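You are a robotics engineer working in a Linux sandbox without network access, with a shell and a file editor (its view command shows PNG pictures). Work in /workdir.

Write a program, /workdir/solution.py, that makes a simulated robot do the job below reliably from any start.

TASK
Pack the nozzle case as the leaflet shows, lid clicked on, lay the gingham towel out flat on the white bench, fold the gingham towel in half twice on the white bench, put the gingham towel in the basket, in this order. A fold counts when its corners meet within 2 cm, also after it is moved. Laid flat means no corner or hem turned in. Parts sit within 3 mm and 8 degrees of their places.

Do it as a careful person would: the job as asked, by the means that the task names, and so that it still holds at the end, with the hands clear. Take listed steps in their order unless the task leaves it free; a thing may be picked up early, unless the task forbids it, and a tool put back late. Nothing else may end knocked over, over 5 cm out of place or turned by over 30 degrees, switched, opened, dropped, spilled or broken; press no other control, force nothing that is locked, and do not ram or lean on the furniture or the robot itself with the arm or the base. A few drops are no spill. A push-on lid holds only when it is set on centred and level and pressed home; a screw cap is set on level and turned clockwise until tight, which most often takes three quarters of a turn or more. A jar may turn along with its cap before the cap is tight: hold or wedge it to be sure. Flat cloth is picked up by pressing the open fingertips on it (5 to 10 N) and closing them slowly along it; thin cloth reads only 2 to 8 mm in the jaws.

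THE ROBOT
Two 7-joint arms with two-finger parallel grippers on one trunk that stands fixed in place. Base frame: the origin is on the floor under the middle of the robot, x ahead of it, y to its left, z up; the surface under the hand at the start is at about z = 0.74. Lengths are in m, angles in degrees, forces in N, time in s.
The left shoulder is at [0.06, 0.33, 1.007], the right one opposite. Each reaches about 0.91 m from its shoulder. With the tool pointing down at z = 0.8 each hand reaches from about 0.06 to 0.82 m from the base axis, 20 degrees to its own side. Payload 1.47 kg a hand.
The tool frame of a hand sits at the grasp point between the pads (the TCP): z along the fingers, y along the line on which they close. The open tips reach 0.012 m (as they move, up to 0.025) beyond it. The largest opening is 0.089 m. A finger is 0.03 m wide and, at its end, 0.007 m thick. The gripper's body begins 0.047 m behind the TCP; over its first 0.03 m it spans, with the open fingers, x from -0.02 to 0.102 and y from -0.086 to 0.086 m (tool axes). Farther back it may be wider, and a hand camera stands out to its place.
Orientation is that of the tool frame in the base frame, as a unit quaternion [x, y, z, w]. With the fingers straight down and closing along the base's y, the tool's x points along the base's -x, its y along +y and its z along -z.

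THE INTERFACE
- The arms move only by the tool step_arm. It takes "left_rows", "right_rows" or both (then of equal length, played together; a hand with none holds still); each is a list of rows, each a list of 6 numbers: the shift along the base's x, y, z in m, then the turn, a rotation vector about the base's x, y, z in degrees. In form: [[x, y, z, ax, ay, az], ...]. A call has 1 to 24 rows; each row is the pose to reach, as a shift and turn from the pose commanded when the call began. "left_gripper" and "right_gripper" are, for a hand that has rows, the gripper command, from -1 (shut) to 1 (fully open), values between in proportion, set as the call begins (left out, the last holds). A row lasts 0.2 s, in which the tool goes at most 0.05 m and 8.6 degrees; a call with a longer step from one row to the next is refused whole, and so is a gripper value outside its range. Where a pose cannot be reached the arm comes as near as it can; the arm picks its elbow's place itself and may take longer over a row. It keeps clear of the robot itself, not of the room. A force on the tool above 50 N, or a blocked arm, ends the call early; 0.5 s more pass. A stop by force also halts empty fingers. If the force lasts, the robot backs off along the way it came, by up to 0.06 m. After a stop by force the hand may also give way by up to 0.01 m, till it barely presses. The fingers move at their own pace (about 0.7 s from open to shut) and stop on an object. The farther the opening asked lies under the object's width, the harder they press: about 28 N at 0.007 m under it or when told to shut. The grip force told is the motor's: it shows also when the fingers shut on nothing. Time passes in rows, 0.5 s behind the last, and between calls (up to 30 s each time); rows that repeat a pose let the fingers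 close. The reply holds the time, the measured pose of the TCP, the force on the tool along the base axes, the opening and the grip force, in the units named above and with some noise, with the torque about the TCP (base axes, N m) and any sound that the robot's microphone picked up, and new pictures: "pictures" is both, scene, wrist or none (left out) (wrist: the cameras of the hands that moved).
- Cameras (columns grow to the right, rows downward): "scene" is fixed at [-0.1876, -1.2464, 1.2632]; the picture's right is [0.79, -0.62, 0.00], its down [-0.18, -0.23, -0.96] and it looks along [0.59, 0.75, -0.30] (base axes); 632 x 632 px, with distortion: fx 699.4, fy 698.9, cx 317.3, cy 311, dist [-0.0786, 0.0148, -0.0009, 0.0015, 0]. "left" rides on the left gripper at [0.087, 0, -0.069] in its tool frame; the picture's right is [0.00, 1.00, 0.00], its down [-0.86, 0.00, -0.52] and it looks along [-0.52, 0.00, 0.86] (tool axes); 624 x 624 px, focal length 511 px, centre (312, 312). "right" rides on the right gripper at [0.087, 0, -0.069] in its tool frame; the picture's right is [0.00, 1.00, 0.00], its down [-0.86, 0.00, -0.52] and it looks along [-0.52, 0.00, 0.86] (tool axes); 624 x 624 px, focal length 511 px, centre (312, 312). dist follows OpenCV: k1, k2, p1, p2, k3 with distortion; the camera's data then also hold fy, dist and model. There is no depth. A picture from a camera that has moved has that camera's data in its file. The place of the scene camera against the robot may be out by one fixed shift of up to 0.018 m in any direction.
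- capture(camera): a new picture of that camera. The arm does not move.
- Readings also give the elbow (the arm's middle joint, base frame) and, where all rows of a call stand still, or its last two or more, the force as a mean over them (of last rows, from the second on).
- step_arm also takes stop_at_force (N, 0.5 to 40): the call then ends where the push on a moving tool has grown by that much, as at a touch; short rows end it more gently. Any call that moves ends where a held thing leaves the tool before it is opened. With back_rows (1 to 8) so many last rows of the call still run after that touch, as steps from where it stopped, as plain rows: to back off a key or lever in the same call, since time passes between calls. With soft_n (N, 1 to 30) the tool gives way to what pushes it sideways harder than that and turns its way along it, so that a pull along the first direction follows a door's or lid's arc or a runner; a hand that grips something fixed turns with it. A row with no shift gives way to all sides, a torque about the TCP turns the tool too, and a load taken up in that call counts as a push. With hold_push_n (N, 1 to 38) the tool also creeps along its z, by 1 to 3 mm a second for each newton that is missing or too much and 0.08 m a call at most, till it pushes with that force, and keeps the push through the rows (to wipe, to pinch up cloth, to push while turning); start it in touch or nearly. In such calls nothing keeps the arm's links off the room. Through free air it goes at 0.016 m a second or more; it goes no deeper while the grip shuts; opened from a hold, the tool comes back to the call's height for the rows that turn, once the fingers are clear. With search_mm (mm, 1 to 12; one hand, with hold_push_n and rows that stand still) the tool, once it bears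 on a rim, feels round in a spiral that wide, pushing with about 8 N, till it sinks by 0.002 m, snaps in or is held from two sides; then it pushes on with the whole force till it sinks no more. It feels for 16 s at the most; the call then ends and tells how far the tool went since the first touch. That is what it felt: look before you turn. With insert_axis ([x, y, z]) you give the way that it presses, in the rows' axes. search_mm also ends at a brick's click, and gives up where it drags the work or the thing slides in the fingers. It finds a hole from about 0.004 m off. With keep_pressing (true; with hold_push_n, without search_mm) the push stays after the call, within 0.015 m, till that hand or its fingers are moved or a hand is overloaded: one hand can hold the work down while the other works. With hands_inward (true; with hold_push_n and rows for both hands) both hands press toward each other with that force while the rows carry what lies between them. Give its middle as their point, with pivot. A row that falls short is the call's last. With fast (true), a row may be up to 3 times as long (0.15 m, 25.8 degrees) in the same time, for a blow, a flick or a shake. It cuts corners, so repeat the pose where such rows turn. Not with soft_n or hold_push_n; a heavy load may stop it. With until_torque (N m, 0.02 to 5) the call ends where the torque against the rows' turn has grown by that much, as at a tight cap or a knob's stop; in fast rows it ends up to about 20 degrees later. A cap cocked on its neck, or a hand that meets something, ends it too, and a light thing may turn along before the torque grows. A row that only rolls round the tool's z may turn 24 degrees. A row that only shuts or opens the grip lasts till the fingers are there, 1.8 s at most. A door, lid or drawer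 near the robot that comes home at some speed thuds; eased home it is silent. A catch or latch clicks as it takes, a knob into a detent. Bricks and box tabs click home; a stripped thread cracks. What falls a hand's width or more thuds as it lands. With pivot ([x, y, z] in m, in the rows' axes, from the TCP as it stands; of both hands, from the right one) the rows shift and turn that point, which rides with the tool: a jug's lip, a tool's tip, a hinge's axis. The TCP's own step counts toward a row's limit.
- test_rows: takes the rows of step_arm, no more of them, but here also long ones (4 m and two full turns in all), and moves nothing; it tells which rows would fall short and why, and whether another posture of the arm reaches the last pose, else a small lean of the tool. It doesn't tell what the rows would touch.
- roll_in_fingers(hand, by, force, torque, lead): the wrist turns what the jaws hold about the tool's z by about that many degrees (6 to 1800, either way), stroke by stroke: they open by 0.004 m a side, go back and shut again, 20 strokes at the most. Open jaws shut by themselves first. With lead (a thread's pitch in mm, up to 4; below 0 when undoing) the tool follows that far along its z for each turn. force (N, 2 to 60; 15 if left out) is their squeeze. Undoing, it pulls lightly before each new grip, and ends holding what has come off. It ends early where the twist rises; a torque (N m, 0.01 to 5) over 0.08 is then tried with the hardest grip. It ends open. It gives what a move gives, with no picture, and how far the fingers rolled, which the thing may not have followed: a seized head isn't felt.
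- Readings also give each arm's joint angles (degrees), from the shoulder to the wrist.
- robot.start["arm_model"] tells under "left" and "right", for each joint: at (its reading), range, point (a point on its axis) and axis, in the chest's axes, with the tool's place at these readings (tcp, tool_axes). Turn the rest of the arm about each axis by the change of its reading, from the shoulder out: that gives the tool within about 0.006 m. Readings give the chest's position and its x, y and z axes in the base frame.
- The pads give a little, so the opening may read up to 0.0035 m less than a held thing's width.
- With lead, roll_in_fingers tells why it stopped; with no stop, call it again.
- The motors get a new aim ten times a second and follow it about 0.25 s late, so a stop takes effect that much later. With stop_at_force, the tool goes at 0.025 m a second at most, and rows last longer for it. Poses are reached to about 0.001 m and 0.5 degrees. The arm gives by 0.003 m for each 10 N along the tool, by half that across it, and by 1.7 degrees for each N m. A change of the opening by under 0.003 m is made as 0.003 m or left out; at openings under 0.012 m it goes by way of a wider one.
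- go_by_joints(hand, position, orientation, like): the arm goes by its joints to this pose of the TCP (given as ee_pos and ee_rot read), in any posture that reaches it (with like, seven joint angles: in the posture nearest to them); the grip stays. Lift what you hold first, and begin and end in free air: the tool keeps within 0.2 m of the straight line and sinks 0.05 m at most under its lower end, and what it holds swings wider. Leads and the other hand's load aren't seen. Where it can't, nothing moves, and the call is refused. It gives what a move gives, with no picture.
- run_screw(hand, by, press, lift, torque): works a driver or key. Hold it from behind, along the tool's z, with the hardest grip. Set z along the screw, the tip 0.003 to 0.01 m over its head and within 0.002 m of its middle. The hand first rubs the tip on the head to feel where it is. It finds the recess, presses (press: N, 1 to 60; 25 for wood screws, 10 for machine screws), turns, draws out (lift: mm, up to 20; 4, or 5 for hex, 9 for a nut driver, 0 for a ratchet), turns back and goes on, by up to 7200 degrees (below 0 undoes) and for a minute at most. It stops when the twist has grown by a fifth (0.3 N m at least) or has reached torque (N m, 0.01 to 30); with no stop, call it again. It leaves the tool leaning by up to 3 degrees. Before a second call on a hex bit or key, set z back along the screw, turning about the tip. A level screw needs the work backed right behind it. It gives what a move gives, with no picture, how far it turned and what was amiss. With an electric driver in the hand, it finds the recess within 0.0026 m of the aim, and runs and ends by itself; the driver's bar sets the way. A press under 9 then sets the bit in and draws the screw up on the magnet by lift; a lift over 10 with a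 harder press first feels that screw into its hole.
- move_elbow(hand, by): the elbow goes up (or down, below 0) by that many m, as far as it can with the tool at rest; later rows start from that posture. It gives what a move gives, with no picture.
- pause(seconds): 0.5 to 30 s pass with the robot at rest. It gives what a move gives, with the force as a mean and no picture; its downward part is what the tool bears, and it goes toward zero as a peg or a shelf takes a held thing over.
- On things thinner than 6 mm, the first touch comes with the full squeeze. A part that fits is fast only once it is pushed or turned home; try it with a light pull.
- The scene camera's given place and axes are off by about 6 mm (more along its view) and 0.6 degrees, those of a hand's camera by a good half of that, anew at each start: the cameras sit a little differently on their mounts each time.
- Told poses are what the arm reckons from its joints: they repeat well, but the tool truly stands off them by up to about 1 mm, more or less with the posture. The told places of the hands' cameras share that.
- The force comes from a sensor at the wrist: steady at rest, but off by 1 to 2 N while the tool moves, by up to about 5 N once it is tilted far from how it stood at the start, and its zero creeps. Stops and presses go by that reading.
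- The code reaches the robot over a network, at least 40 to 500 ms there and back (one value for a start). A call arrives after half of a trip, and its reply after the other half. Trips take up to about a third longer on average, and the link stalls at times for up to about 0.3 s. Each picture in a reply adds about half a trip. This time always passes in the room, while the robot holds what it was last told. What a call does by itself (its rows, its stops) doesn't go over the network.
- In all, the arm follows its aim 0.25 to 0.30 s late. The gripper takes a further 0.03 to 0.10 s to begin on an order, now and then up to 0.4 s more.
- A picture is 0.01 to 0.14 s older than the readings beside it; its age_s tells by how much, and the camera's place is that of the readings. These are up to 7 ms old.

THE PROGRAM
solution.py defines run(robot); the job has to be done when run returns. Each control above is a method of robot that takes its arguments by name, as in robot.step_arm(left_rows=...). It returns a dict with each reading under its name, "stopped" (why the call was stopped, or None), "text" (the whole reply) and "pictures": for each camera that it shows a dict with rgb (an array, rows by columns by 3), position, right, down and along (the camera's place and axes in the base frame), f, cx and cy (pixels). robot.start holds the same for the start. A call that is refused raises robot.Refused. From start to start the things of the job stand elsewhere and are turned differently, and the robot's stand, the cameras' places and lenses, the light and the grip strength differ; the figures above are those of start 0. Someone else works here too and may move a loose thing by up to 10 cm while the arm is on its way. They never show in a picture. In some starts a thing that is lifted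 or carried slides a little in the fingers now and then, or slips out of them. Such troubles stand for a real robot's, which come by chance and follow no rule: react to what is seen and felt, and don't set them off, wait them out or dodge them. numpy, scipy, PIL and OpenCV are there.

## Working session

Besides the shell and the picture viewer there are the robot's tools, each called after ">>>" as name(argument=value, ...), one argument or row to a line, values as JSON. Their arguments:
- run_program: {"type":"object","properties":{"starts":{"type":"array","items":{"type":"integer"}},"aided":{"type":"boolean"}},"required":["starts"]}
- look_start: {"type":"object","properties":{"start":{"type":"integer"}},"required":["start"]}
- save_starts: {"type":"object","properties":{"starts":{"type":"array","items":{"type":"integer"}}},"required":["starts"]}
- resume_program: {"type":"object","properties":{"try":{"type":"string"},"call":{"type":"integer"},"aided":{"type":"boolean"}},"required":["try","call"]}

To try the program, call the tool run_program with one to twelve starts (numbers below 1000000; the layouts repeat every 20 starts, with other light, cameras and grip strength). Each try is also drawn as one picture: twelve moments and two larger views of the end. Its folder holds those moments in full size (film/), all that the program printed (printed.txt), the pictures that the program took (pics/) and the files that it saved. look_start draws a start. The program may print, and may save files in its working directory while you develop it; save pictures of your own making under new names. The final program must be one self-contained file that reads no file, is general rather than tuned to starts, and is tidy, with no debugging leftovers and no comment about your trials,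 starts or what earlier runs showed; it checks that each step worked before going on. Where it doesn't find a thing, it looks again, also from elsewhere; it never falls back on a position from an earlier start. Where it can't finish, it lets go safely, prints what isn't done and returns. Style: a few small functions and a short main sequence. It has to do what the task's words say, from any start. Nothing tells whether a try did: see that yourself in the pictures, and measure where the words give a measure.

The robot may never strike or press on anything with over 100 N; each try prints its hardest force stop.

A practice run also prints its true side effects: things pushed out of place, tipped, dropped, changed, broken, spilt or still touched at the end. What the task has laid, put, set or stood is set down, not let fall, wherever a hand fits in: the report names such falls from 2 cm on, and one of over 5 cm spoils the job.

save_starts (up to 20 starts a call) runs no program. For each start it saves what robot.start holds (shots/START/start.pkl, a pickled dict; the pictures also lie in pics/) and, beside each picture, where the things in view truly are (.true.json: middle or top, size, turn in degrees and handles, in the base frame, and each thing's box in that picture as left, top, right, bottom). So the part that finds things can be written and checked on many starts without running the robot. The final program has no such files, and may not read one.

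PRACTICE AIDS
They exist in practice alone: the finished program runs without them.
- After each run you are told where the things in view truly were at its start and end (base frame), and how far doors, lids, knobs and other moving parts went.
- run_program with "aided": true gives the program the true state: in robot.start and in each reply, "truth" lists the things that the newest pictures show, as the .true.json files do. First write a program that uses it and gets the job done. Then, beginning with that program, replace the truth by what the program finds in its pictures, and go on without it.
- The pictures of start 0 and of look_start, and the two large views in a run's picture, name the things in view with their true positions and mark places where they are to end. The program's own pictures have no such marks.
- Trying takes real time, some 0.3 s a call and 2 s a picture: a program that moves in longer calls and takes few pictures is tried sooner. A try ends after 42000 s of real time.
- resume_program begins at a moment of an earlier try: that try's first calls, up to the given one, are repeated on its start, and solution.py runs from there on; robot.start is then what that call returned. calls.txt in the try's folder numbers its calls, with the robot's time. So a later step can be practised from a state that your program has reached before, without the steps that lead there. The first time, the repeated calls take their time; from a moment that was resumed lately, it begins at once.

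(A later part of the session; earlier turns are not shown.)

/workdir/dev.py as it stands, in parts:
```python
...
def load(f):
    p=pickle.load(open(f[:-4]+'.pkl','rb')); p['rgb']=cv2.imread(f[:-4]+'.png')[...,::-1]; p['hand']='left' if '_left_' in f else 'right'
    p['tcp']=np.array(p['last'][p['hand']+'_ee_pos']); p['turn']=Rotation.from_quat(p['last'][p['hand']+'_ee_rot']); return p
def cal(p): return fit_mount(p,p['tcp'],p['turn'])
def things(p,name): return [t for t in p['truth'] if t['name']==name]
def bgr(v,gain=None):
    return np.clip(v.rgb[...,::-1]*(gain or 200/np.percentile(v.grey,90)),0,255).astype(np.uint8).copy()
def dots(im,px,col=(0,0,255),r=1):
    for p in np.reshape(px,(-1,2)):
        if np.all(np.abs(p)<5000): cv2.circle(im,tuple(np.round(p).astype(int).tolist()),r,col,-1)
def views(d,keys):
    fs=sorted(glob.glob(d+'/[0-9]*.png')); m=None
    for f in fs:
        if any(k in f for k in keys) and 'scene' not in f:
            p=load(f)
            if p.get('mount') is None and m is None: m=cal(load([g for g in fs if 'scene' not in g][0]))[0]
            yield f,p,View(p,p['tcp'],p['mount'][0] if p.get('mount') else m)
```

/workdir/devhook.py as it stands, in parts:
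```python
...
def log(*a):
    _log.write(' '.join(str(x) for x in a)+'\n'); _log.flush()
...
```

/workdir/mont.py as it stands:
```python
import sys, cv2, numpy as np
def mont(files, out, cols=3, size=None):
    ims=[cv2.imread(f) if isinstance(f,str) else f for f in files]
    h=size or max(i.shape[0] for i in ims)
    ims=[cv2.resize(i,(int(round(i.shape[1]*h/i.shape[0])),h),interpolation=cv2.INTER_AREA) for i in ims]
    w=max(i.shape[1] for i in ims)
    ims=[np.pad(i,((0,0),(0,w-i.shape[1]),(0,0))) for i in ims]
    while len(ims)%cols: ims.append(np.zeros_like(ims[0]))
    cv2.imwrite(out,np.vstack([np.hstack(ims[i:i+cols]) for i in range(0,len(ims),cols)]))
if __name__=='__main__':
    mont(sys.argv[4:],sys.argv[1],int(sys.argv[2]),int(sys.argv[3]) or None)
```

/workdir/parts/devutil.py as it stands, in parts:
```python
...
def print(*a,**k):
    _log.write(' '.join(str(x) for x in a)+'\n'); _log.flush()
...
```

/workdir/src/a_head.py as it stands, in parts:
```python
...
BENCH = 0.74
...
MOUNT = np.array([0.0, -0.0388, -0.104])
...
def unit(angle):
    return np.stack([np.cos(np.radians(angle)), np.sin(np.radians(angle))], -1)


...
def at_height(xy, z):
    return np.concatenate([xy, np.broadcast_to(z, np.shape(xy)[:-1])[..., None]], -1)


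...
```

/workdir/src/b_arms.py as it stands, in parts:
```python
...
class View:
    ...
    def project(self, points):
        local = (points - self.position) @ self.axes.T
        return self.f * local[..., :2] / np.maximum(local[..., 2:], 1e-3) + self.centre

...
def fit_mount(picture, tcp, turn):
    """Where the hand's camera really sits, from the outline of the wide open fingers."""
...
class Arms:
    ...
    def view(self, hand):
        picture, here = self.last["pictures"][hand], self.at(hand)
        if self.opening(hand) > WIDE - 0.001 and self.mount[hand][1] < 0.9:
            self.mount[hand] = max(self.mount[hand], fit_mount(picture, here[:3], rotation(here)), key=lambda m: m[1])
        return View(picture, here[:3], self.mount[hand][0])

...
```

View /workdir/v/a.png

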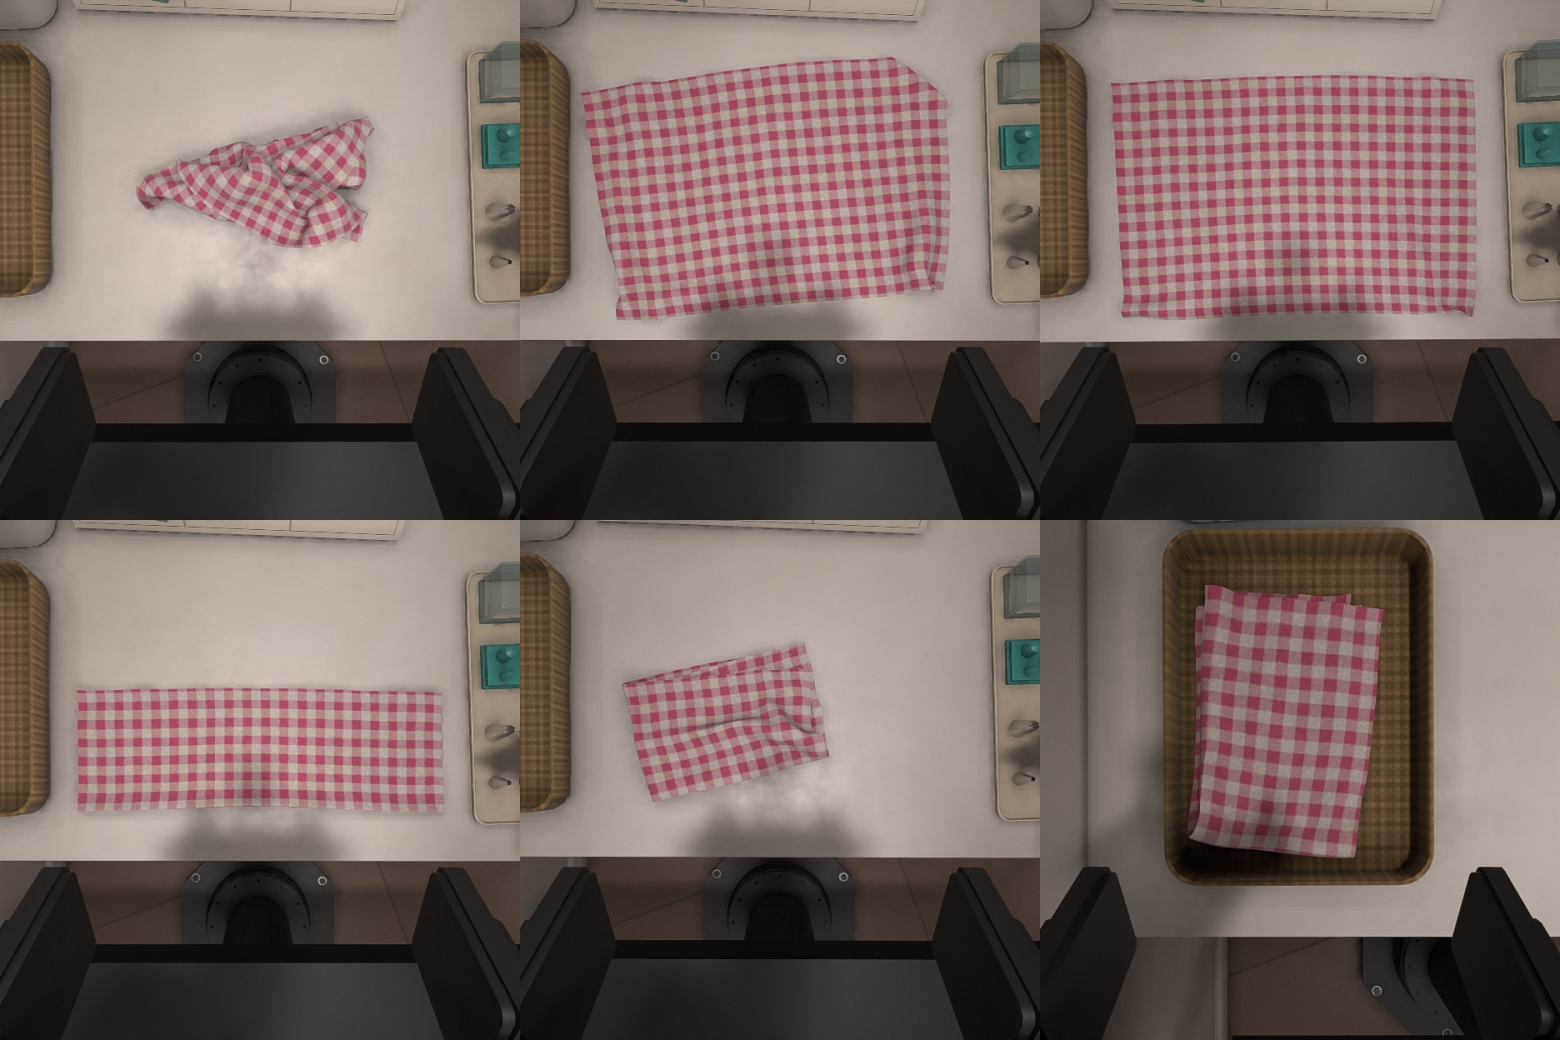

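```bash
cd /workdir && python mont.py v/a.png 4 400 runs/007_start2*/001_left_start.png && python - <<'E'
import pickle,numpy as np
L=pickle.load(open('layouts.pkl','rb'))
for k in range(20):
    l=L[k]; B=l['B']; print(k,'front %.3f tray %.3f basket %.3f by %.3f'%(l['front'],l['tray'],l['basket'],l['by']),B.get('top',B.get('centre')),B['yaw'])
print(L[0]['B'])
import json
T=json.load(open('shots/0/pics/000_scene.true.json')) if __import__('os').path.exists('shots/0/pics/000_scene.true.json') else None
print(T if T is None else [ (t['name'],t.get('centre',t.get('top')),t.get('size'),t.get('yaw')) for t in (T if isinstance(T,list) else T['things']) if 'piping' not in t['name']])
E
```

```text
0 front 0.256 tray -0.210 basket 0.346 by 0.045 [0.435, 0.471, 0.745] -93.0
1 front 0.306 tray -0.240 basket 0.340 by 0.045 [0.504, 0.457, 0.745] -90.0
2 front 0.306 tray -0.252 basket 0.252 by 0.045 [0.489, 0.397, 0.762] -79.0
3 front 0.256 tray -0.285 basket 0.285 by -0.005 [0.452, 0.423, 0.745] -82.0
4 front 0.256 tray -0.331 basket 0.226 by -0.055 [0.484, 0.351, 0.745] -87.0
5 front 0.306 tray -0.285 basket 0.264 by -0.005 [0.323, 0.409, 0.745] -79.0
6 front 0.256 tray -0.099 basket 0.446 by 0.145 [0.476, 0.564, 0.745] -90.0
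7 front 0.256 tray -0.132 basket 0.368 by 0.145 [0.471, 0.506, 0.762] -98.0
8 front 0.256 tray -0.185 basket 0.356 by 0.095 [0.427, 0.479, 0.745] -92.0
9 front 0.306 tray -0.268 basket 0.272 by -0.005 [0.512, 0.389, 0.745] -90.0
10 front 0.306 tray -0.175 basket 0.317 by 0.095 [0.479, 0.448, 0.762] -85.0
11 front 0.256 tray -0.185 basket 0.314 by 0.095 [0.441, 0.454, 0.745] -99.0
12 front 0.356 tray -0.248 basket 0.266 by -0.005 [0.534, 0.402, 0.745] -83.0
13 front 0.206 tray -0.279 basket 0.251 by -0.005 [0.399, 0.371, 0.745] -89.0
14 front 0.406 tray -0.185 basket 0.374 by 0.095 [0.591, 0.497, 0.745] -88.0
15 front 0.256 tray -0.185 basket 0.371 by 0.095 [0.471, 0.496, 0.745] -87.0
16 front 0.356 tray -0.285 basket 0.211 by -0.005 [0.541, 0.351, 0.745] -99.0
17 front 0.306 tray -0.172 basket 0.332 by 0.095 [0.499, 0.455, 0.762] -88.0
18 front 0.206 tray -0.142 basket 0.408 by 0.145 [0.413, 0.528, 0.745] -89.0
19 front 0.256 tray -0.185 basket 0.384 by 0.095 [0.451, 0.504, 0.745] -91.0
{'name': 'basket', 'top': [0.435, 0.471, 0.745], 'size': [0.225, 0.3], 'yaw': -93.0}
[('nozzle case', [0.501, -0.333, 0.76], [0.158, 0.057, 0.033], -76.0), ('nozzle case lid', [0.584, -0.312, 0.769], [0.157, 0.056, 0.051], -76.0), ('gingham towel', [0.454, 0.023, 0.762], None, None), ('white bench', [0.596, 0.045, 0.74], [1.18, 0.68], -90.0), ('draining tray', [0.462, -0.342, 0.744], [0.19, 0.33, 0.008], -76.0), ('nozzle leaflet', [0.783, 0.086, 0.873], [0.42, 0.193, 0.265], -85.0)]
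```

View /workdir/v/a.png

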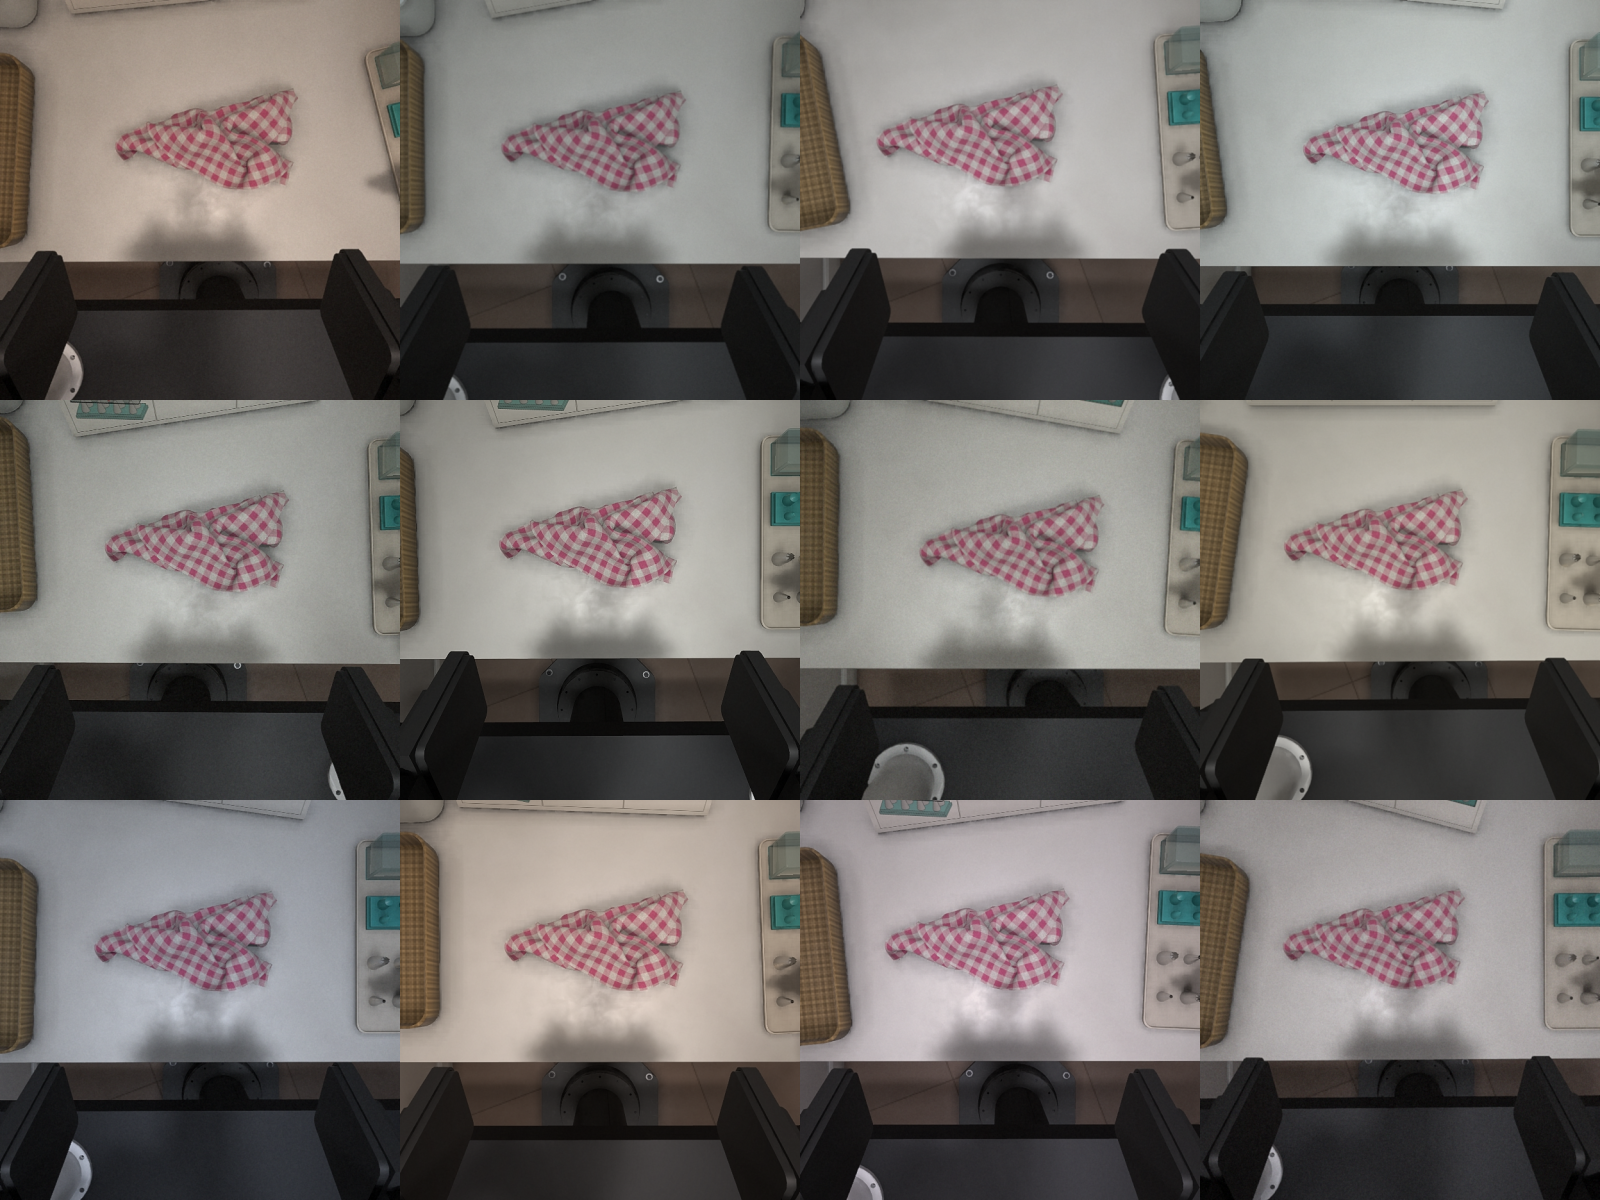

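```bash
cd /workdir && cat > src/d_see.py <<'E'
# ---------------------------------------------------------------- seeing the bench, the towel and the basket

TOWEL = np.array([0.473, 0.312])
BASKET, RIM = np.array([0.245, 0.32]), 0.785
Bench = namedtuple("Bench", "front middle")


def disc(mm):
    return cv2.getStructuringElement(cv2.MORPH_ELLIPSE, (2 * mm + 1, 2 * mm + 1))


class Plan:
    """A view redrawn from straight above, one pixel a millimetre, with x down the rows."""

    def __init__(self, view, centre, half, z=BENCH + 0.002):
        self.origin = np.asarray(centre) - np.array(half) / 1000
        points = at_height(self.origin + np.mgrid[:2 * half[0] + 1, :2 * half[1] + 1].transpose(1, 2, 0) / 1000, z)
        rgb = cv2.remap(view.rgb, np.float32(view.project(points)), None, cv2.INTER_LINEAR, None, cv2.BORDER_REPLICATE)
        bright = view.rgb[view.grey > np.percentile(view.grey, 85)]
        self.light = np.log(cv2.GaussianBlur(rgb, (0, 0), 1) / np.median(bright, 0) + 0.06).astype(np.float32)
        red, green, blue = self.light.transpose(2, 0, 1)
        self.pink = np.minimum(red - green, (red + 2 * blue) / 3 - green + 0.03)
        self.brown = green - blue

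    def blob(self, mask):
        """The outline of the largest patch of a mask, in the base frame; empty if there is none."""
        outlines = cv2.findContours(np.uint8(mask), cv2.RETR_EXTERNAL, cv2.CHAIN_APPROX_NONE)[0]
        return self.origin + max(outlines, key=cv2.contourArea, default=np.zeros((0, 1, 2)))[:, 0, ::-1] / 1000

    def towel(self):
        red = cv2.dilate(cv2.erode(np.uint8(self.pink > 0.26), disc(1)), disc(22))
        return cv2.morphologyEx(red * (self.pink > 0.075), cv2.MORPH_CLOSE, disc(14))
E
cat > t_see.py <<'E'
exec(open('dev.py').read())
L=pickle.load(open('layouts.pkl','rb'))
ims=[]
for d in sorted(glob.glob('runs/007_start*')):
    l=L[int(d[-3:])%20]
    for f,p,v in views(d,(sys.argv[1],)):
        t=time.time(); P=Plan(v,(l['front']+0.19,(l['tray']+l['basket'])/2),(230,330)); o=P.blob(P.towel())
        im=np.clip(np.exp(P.light)[...,::-1]*200,0,255).astype(np.uint8).copy()
        if len(sys.argv)>2: im=cv2.applyColorMap(np.uint8(np.clip(getattr(P,sys.argv[2])*400+50,0,255)),cv2.COLORMAP_JET)
        dots(im,(o-P.origin)[:,::-1]*1000,(0,255,0),0)
        C=np.array(things(p,'gingham towel')[0]['own_corners']); dots(im,(C[:,:2]-P.origin)[:,::-1]*1000,(255,0,0),3)
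        ims.append(im[::-1,::-1].copy())
mont(ims,'v/a.png',3,370)
E
python t_see.py left_flat1 pink && cp v/a.png v/b.png && python t_see.py left_flat2
```

```text
(no output)
```

View /workdir/v/b.png

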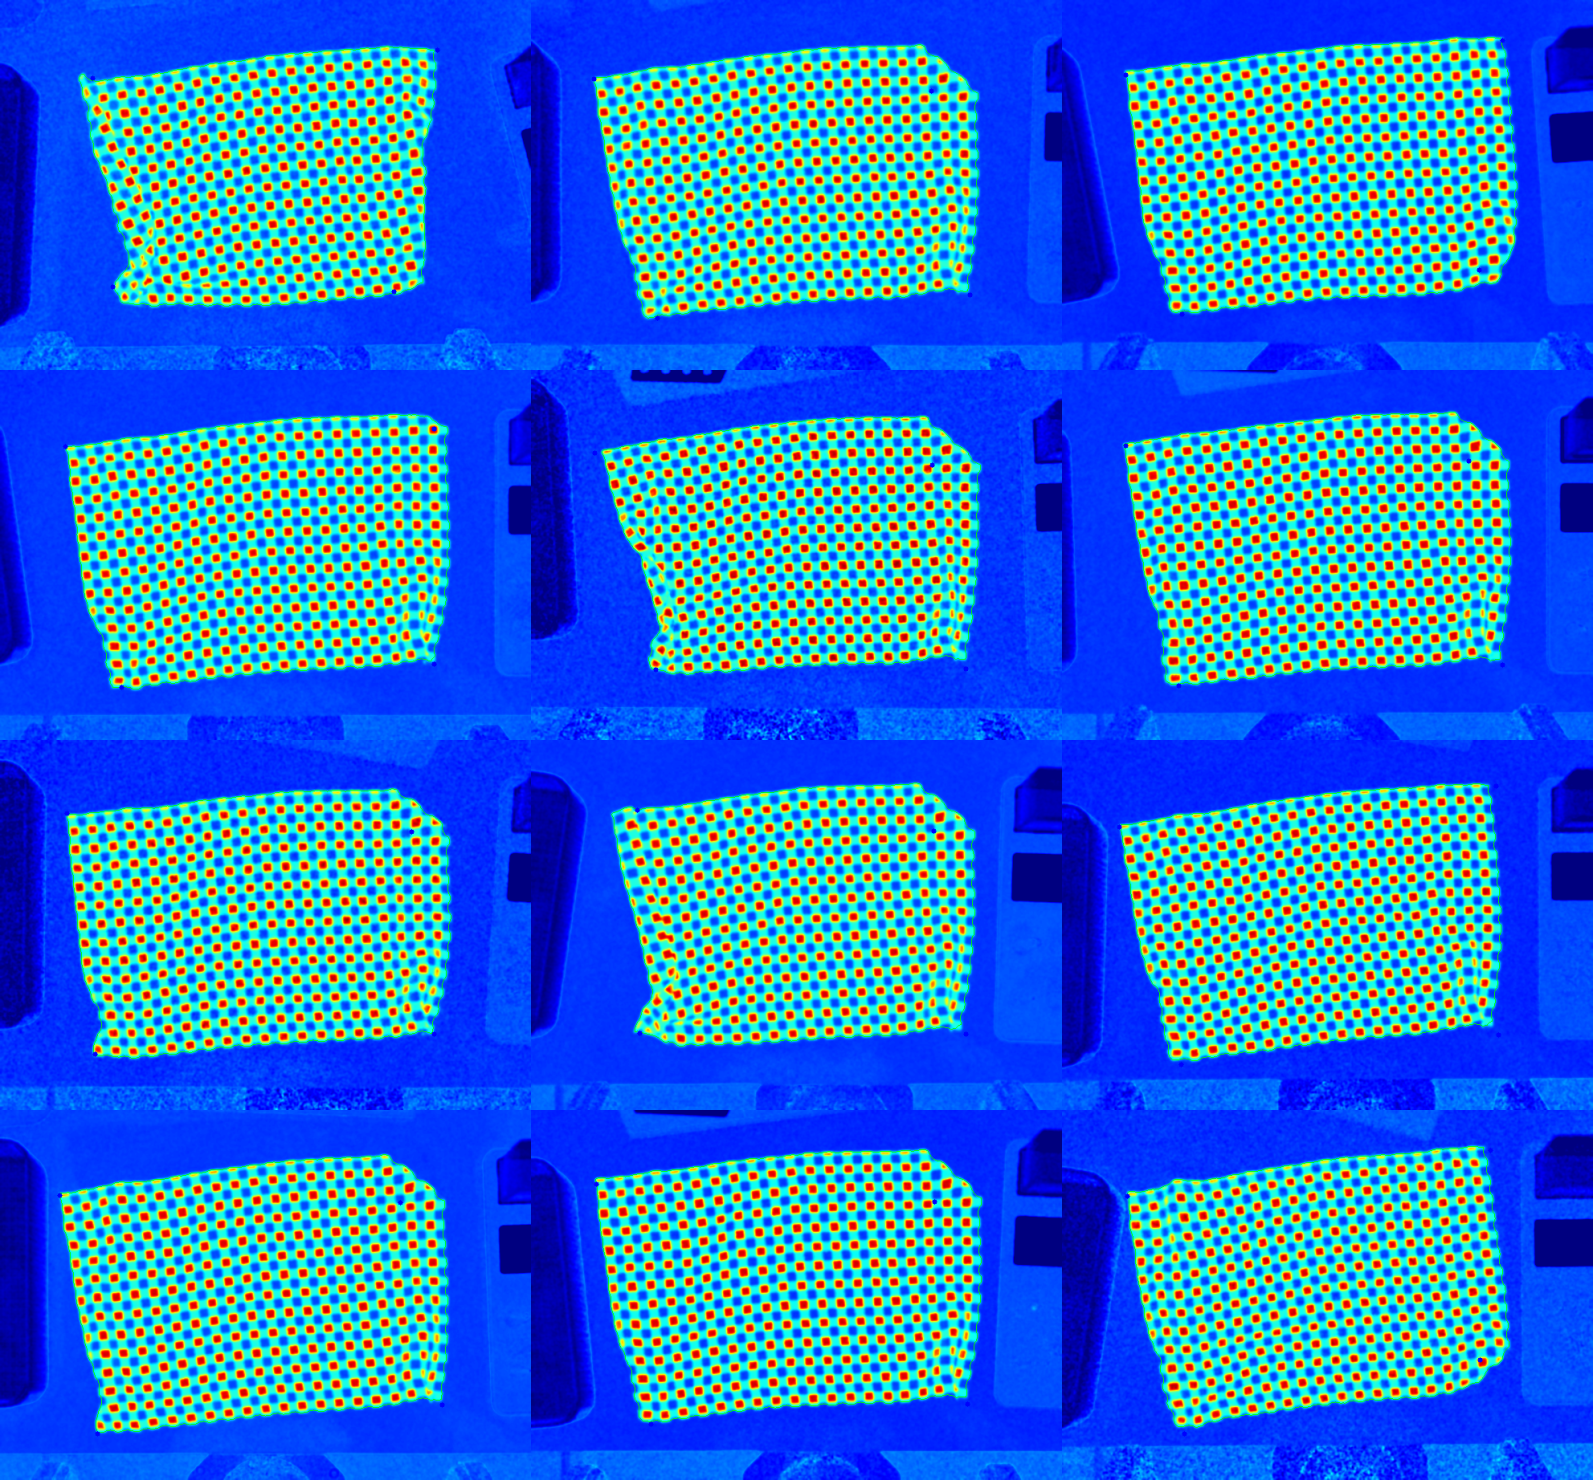

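View /workdir/v/a.png

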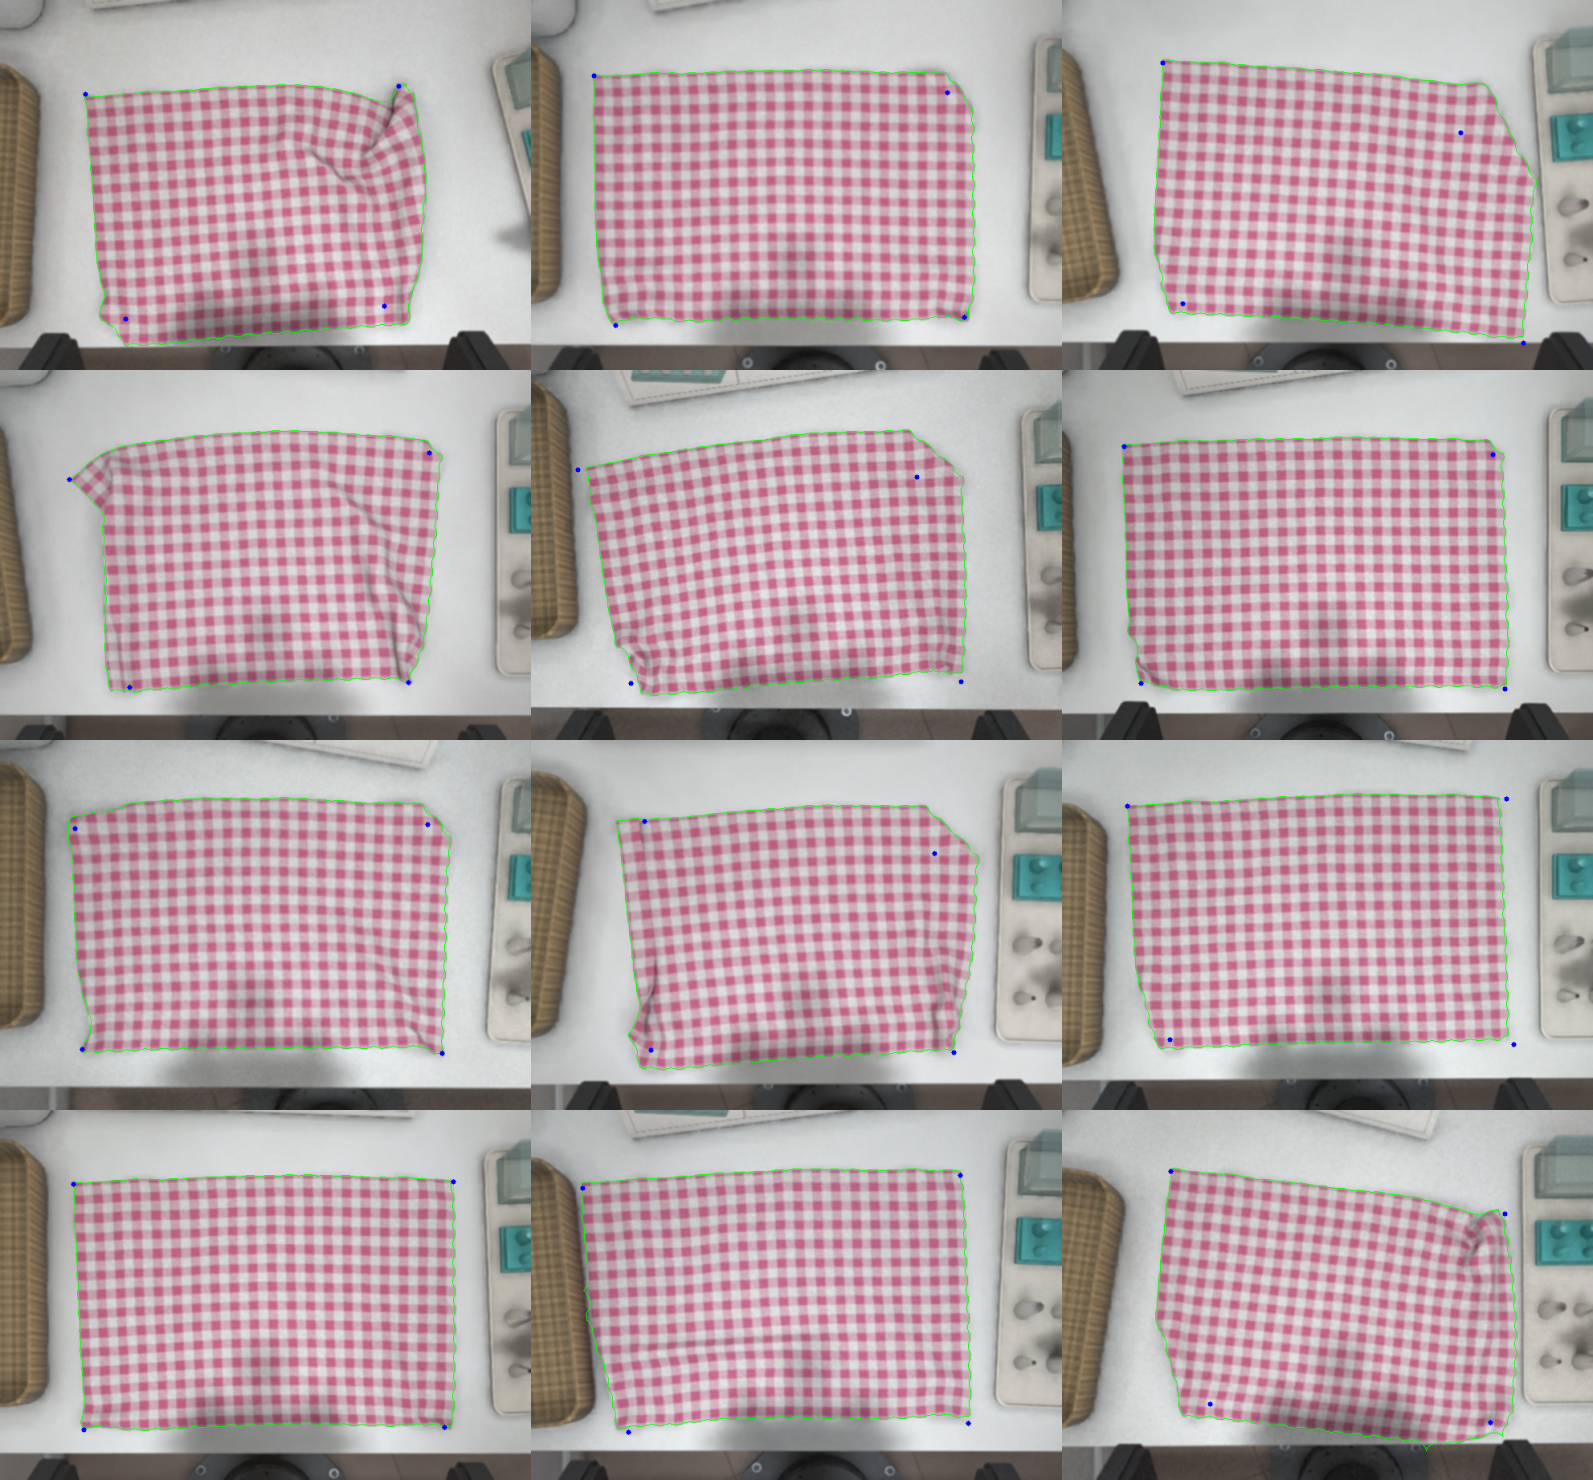

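```bash
cd /workdir && cat > t_see2.py <<'E'
exec(open('dev.py').read())
L=pickle.load(open('layouts.pkl','rb'))
for d in sorted(glob.glob('runs/007_start*')):
    l=L[int(d[-3:])%20]; out=[]
    for f,p,v in views(d,('left_flat','left_fold1')):
        P=Plan(v,(l['front']+0.19,(l['tray']+l['basket'])/2),(230,330)); o=P.blob(P.towel())
        C=np.array(things(p,'gingham towel')[0]['own_corners'])
        K=np.array([o[np.argmax(o@u)] for u in ([1,1],[1,-1],[-1,-1],[-1,1])])
        out.append(' '.join('%3.0f,%3.0f'%tuple(e) if np.abs(e).max()<14 else '   -   ' for e in (K-C[:,:2])*1000))
    m,q=cal(p); print(d[-3:],'f %.0f'%p['f'],'c',p['cx'],p['cy'],(m-MOUNT)*1000,'q%.2f'%q,'told',((np.array(p['position'])-p['tcp'])@v.axes.T-MOUNT)*1000,'|',' | '.join(out[:2]), [k for k in p if k not in('rgb','last','truth','hand','tcp','turn','f','cx','cy','position','right','down','along')], p.get('dist'))
E
python t_see2.py; cat runs/007_start208/pics/*left.json | head -c 900
```

```text
200 f 511 c 312.0 312.0 [ 0.32 -4.3  12.39] q0.33 told [ 0.08  0.38 -0.16] |   5, 14  -1,  4    -       -    |  -3, -0   2, -9    -       -    ['age_s'] None
201 f 511 c 312.0 312.0 [ 1.43 -1.44  2.02] q0.33 told [-0.    0.55 -0.11] |   1, -0    -      5,  3    -    |   0,  1    -     -2, -4   4,  6 ['age_s'] None
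202 f 511 c 312.0 312.0 [-5.81  4.72  3.74] q0.39 told [-0.26  0.39 -0.5 ] |   5, -1   2,  1    -      4, 13 |   4,  0    -      8,  1    -    ['age_s'] None
203 f 511 c 312.0 312.0 [ 0.33 -1.94  7.61] q0.23 told [ 0.33  0.51 -0.12] |   0, -2    -      4,  4  -0, 11 |   6, -7    -      7, -2    -    ['age_s'] None
204 f 511 c 312.0 312.0 [ 0.84 -9.02 13.53] q0.24 told [-0.14  0.57 -0.09] |   4,-11    -     12,  1   2,  6 |   4,-12    -     11,  0 -11,-12 ['age_s'] None
205 f 511 c 312.0 312.0 [-1.49  5.03 -3.5 ] q0.34 told [-0.15  0.05 -0.1 ] |   3,  1    -      7,  4    -    |   3,  1   1,-13   5, -0   3,  1 ['age_s'] None
206 f 511 c 312.0 312.0 [-2.39 -6.36  5.58] q0.39 told [-0.28  0.55  0.36] |  -2, -1    -      1,  3  -0,  2 |    -     10,-10  -0, -0  -2, -0 ['age_s'] None
207 f 511 c 312.0 312.0 [-1.47  0.74 -1.92] q0.41 told [-0.06  0.8   0.04] |    -       -     12,  6   2,  6 |    -       -      5,  1    -    ['age_s'] None
208 f 511 c 312.0 312.0 [ 1.32 -5.81  3.14] q0.33 told [-0.04  0.28 -0.2 ] |   3, -2   1, 10    -       -    |   1, -1   1, 10  11,  8    -    ['age_s'] None
209 f 511 c 312.0 312.0 [ 1.77 -2.16 -0.35] q0.29 told [-0.84  0.08 -0.21] |   3, -1    -      7,  1   4,  1 |   2, -0   1,  2   1, -7   5,  3 ['age_s'] None
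210 f 511 c 312.0 312.0 [ 2.24 -2.94 -1.14] q0.35 told [-0.26  0.58 -0.26] |   7,  0    -      9,  2    -    |   7,  1   5,  0   9,  0    -    ['age_s'] None
211 f 511 c 312.0 312.0 [ 0.67 -6.2   4.07] q0.32 told [-0.31  0.73 -0.13] |   6, -2   4,  9    -     13, 12 |   3, -1   5,  8    -       -    ['age_s'] None
{"position": [0.3599, 0.1248, 1.0592], "right": [-0.0031, 1.0, 0.0007], "down": [0.8577, 0.0023, 0.5142], "along": [0.5142, 0.0022, -0.8577], "f": 510.8, "cx": 312.0, "cy": 312.0, "age_s": 0.045}{"position": [0.3543, 0.0853, 1.2999], "right": [0.0017, -1.0, -0.0018], "down": [-1.0, -0.0017, 0.0046], "along": [-0.0046, 0.0018, -1.0], "f": 510.8, "cx": 312.0, "cy": 312.0, "age_s": 0.02}{"position": [0.3556, 0.0851, 1.2991], "right": [0.0044, -1.0, -0.0079], "down": [-1.0, -0.0045, 0.0089], "along": [-0.0089, 0.0079, -0.9999], "f": 510.8, "cx": 312.0, "cy": 312.0, "age_s": 0.05}{"position": [0.3545, 0.0856, 1.2994], "right": [0.0072, -1.0, -0.0056], "down": [-1.0, -0.0072, 0.0053], "along": [-0.0053, 0.0055, -1.0], "f": 510.8, "cx": 312.0, "cy": 312.0, "age_s": 0.035}{"position": [0.3533, 0.0868, 1.2964], "right": [-0.002, -1.0, 0.0071], "down": [-1.0, 0.002, 0.0075], "along": [-0.0075, -0.
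```

```bash
cd /workdir && ls runs/007_start208/pics | head -8 && cat >> dev.py <<'E'

import json
def startmount(d,hand='left'):
    f=sorted(glob.glob(d+f'/pics/*{hand}.json'))[0]; p=json.load(open(f)); p['rgb']=cv2.imread(f[:-5]+'.png')[...,::-1]
    ax=np.array([p['right'],p['down'],p['along']]); tcp=np.array(p['position'])-(MOUNT+[0,0.0005,0])@ax
    return fit_mount(p,tcp,Rotation.from_quat([0,1,0,0]))
E
sed -i 's/m=cal(load(\[g for g in fs if .scene. not in g\]\[0\]))\[0\]/m=startmount(d)[0]/' dev.py && sed -i 's/m,q=cal(p)/m,q=startmount(d)/; s/, \[k for k in p.*$/)/' t_see2.py && python t_see2.py
```

```text
000_left.json
000_left.png
000_right.json
000_right.png
000_scene.json
000_scene.png
004_left.json
004_left.png
200 f 511 c 312.0 312.0 [0.34 3.35 0.02] q0.82 told [ 0.08  0.38 -0.16] |   6, 13  -1,  4    -       -    |  -2, -1   1, -9    -       -   
201 f 511 c 312.0 312.0 [ 1.54 -0.75  3.4 ] q0.84 told [-0.    0.55 -0.11] |   1, -1    -      5,  3    -    |   0, -0    -     -2, -4   4,  6
202 f 511 c 312.0 312.0 [-5.81  4.55  3.93] q0.83 told [-0.26  0.39 -0.5 ] |   5, -1   2,  1    -      4, 13 |   4,  0    -      8,  2    -   
203 f 511 c 312.0 312.0 [ 0.33 -1.77  7.92] q0.94 told [ 0.33  0.51 -0.12] |   0, -2    -      4,  4  -0, 11 |   2, -3    -      7, -2    -   
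204 f 511 c 312.0 312.0 [ 0.75 -1.33  1.03] q0.86 told [-0.14  0.57 -0.09] |   1, -5    -      4, -3  -4, 11 |  -0, -5    -      4, -5    -   
205 f 511 c 312.0 312.0 [-1.6   2.57 -5.03] q0.96 told [-0.15  0.05 -0.1 ] |   3,  2    -      8,  3    -    |   3,  2   1,-13   6, -1   3, -0
206 f 511 c 312.0 312.0 [-2.39 -6.6   5.68] q0.47 told [-0.28  0.55  0.36] |  -1, -2    -      1,  3   1,  2 |    -     10,-10  -0, -0  -3, -1
207 f 511 c 312.0 312.0 [-1.52  0.59 -0.9 ] q0.83 told [-0.06  0.8   0.04] |    -       -     12,  6   3,  6 |    -       -      4,  3    -   
208 f 511 c 312.0 312.0 [ 1.32 -1.38 -3.88] q0.87 told [-0.04  0.28 -0.2 ] |   0,  4   0,  7  11,  5    -    |  -1,  4  -1,  6   5,  4    -   
209 f 511 c 312.0 312.0 [ 1.77 -2.05 -0.16] q0.88 told [-0.84  0.08 -0.21] |   2, -0    -      6,  2   3, -0 |   2, -1   0,  2   1, -7   5,  3
210 f 511 c 312.0 312.0 [ 2.28 -2.68 -0.8 ] q0.92 told [-0.26  0.58 -0.26] |   7,  0    -      9,  2    -    |   7,  1   5,  0   9,  0    -   
211 f 511 c 312.0 312.0 [ 0.87  0.6  -6.2 ] q0.84 told [-0.31  0.73 -0.13] |   2,  4   2,  4    -     -1, 13 |   1,  2   1,  3    -       -   
```

```bash
cd /workdir && cat > t_see3.py <<'E'
exec(open('dev.py').read())
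L=pickle.load(open('layouts.pkl','rb')); ims=[]
for d in sorted(glob.glob('runs/007_start*')):
    l=L[int(d[-3:])%20]
    for f,p,v in views(d,('left_start',)):
        P=Plan(v,(l['front']+0.19,(l['tray']+l['basket'])/2),(230,330),0.75); o=P.blob(P.towel())
        C=np.array(things(p,'gingham towel')[0]['own_corners']); K=o[np.argmax(o@unit(np.array([135,225,315,45])).T,0)]
        print(d[-3:],(C[3,:2]-K[0])*1000,(C[2,:2]-K[1])*1000,(C[:,2]-.74)*1000,(C[:,:2]-C[3,:2]).ravel()*1000)
        if d[-3:] in('209',):
            s=4; im=cv2.resize(bgr(v),None,fx=s,fy=s,interpolation=cv2.INTER_CUBIC); dots(im,(v.project(C)+0.5)*s,(255,0,0),5); dots(im,(v.project(at_height(K,0.75))+0.5)*s,(0,255,0),4)
            cv2.imwrite('v/a.png',im[450:1300,550:1950])
E
python t_see3.py
```

```text
200 [-6.   -8.82] [-4.   -5.82] [ 1.  5.  1. 21.] [  24. -146.  106. -293.  -43. -275.    0.    0.]
201 [-5.   -7.68] [-2.   -7.68] [ 1.  5.  1. 21.] [  24. -146.  106. -293.  -43. -275.    0.    0.]
202 [-10.    -9.18] [-6.   -5.18] [ 1.  5.  1. 21.] [  24. -146.  106. -293.  -43. -275.    0.    0.]
203 [-4.   -6.04] [-2.   -6.04] [ 1.  5.  1. 21.] [  24. -146.  106. -293.  -43. -275.    0.    0.]
204 [-6.   -5.12] [-2.   -3.12] [ 1.  5.  1. 21.] [  24. -146.  106. -293.  -43. -275.    0.    0.]
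205 [-12.   -12.54] [-5.   -7.54] [ 1.  5.  1. 21.] [  24. -146.  106. -293.  -43. -275.    0.    0.]
206 [-1.   -4.89] [ 0.   -8.89] [ 1.  5.  1. 21.] [  24. -146.  106. -293.  -43. -275.    0.    0.]
207 [ -6.   -11.89] [ -4.   -10.89] [ 1.  5.  1. 21.] [  24. -146.  106. -293.  -43. -275.    0.    0.]
208 [ -6.   -11.58] [-3.   -8.58] [ 1.  5.  1. 21.] [  24. -146.  106. -293.  -43. -275.    0.    0.]
209 [-5.  -4.6] [-4.  -6.6] [ 1.  5.  1. 21.] [  24. -145.  106. -293.  -43. -275.    0.    0.]
210 [-12.   -10.07] [-7.   -6.07] [ 1.  5.  1. 21.] [  24. -146.  106. -293.  -43. -275.    0.    0.]
211 [ -8.   -11.35] [-5.   -6.35] [ 1.  5.  1. 21.] [  24. -146.  106. -293.  -43. -275.    0.    0.]
```

View /workdir/v/a.png

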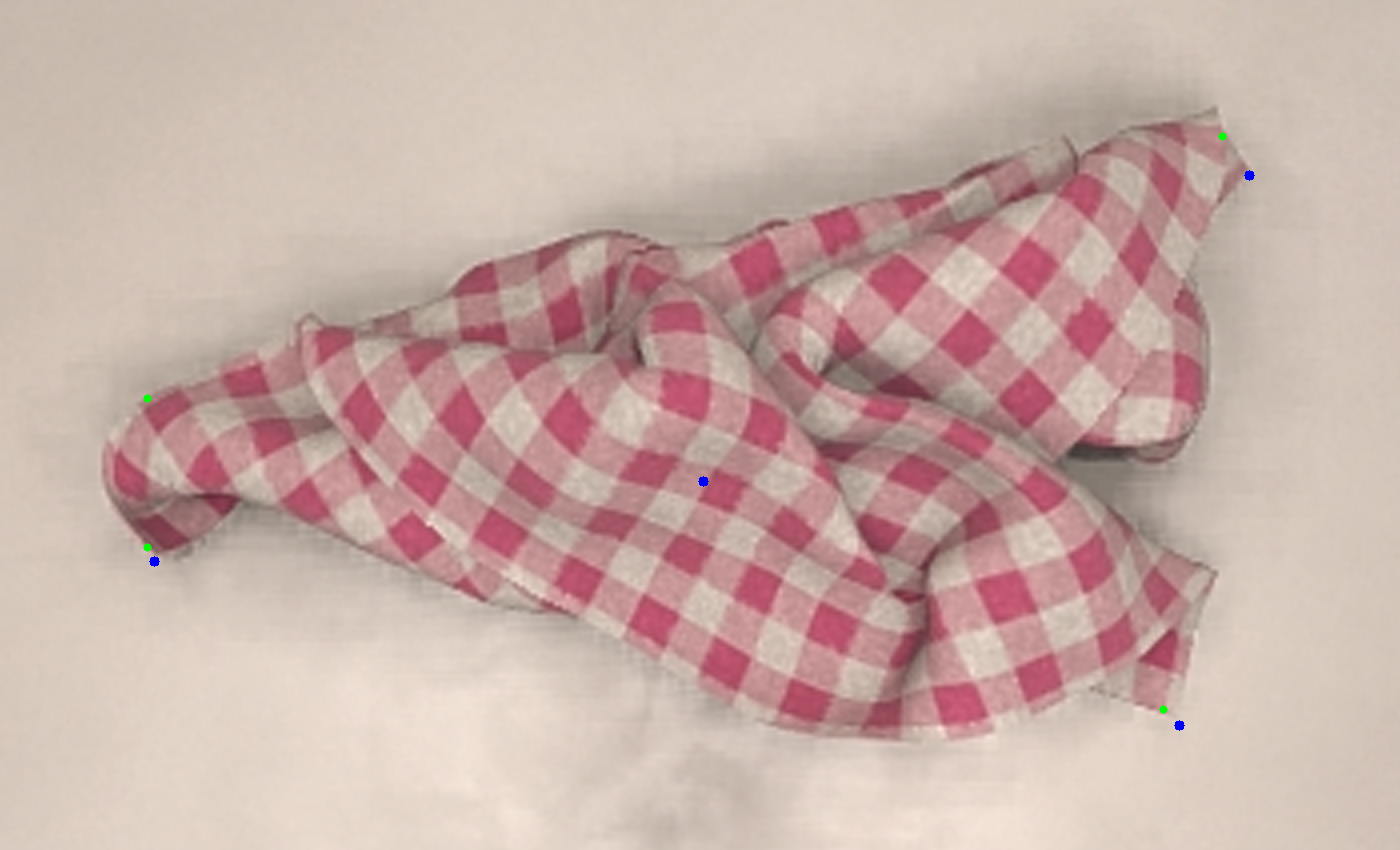

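```bash
cd /workdir && python mont.py v/a.png 3 520 shots/13/pics/000_scene.png shots/18/pics/000_scene.png shots/14/pics/000_scene.png runs/007_start209/002_scene_taut.png runs/007_start209/006_scene_hang1.png runs/007_start209/012_scene_lifted.png
```

```text
(no output)
```

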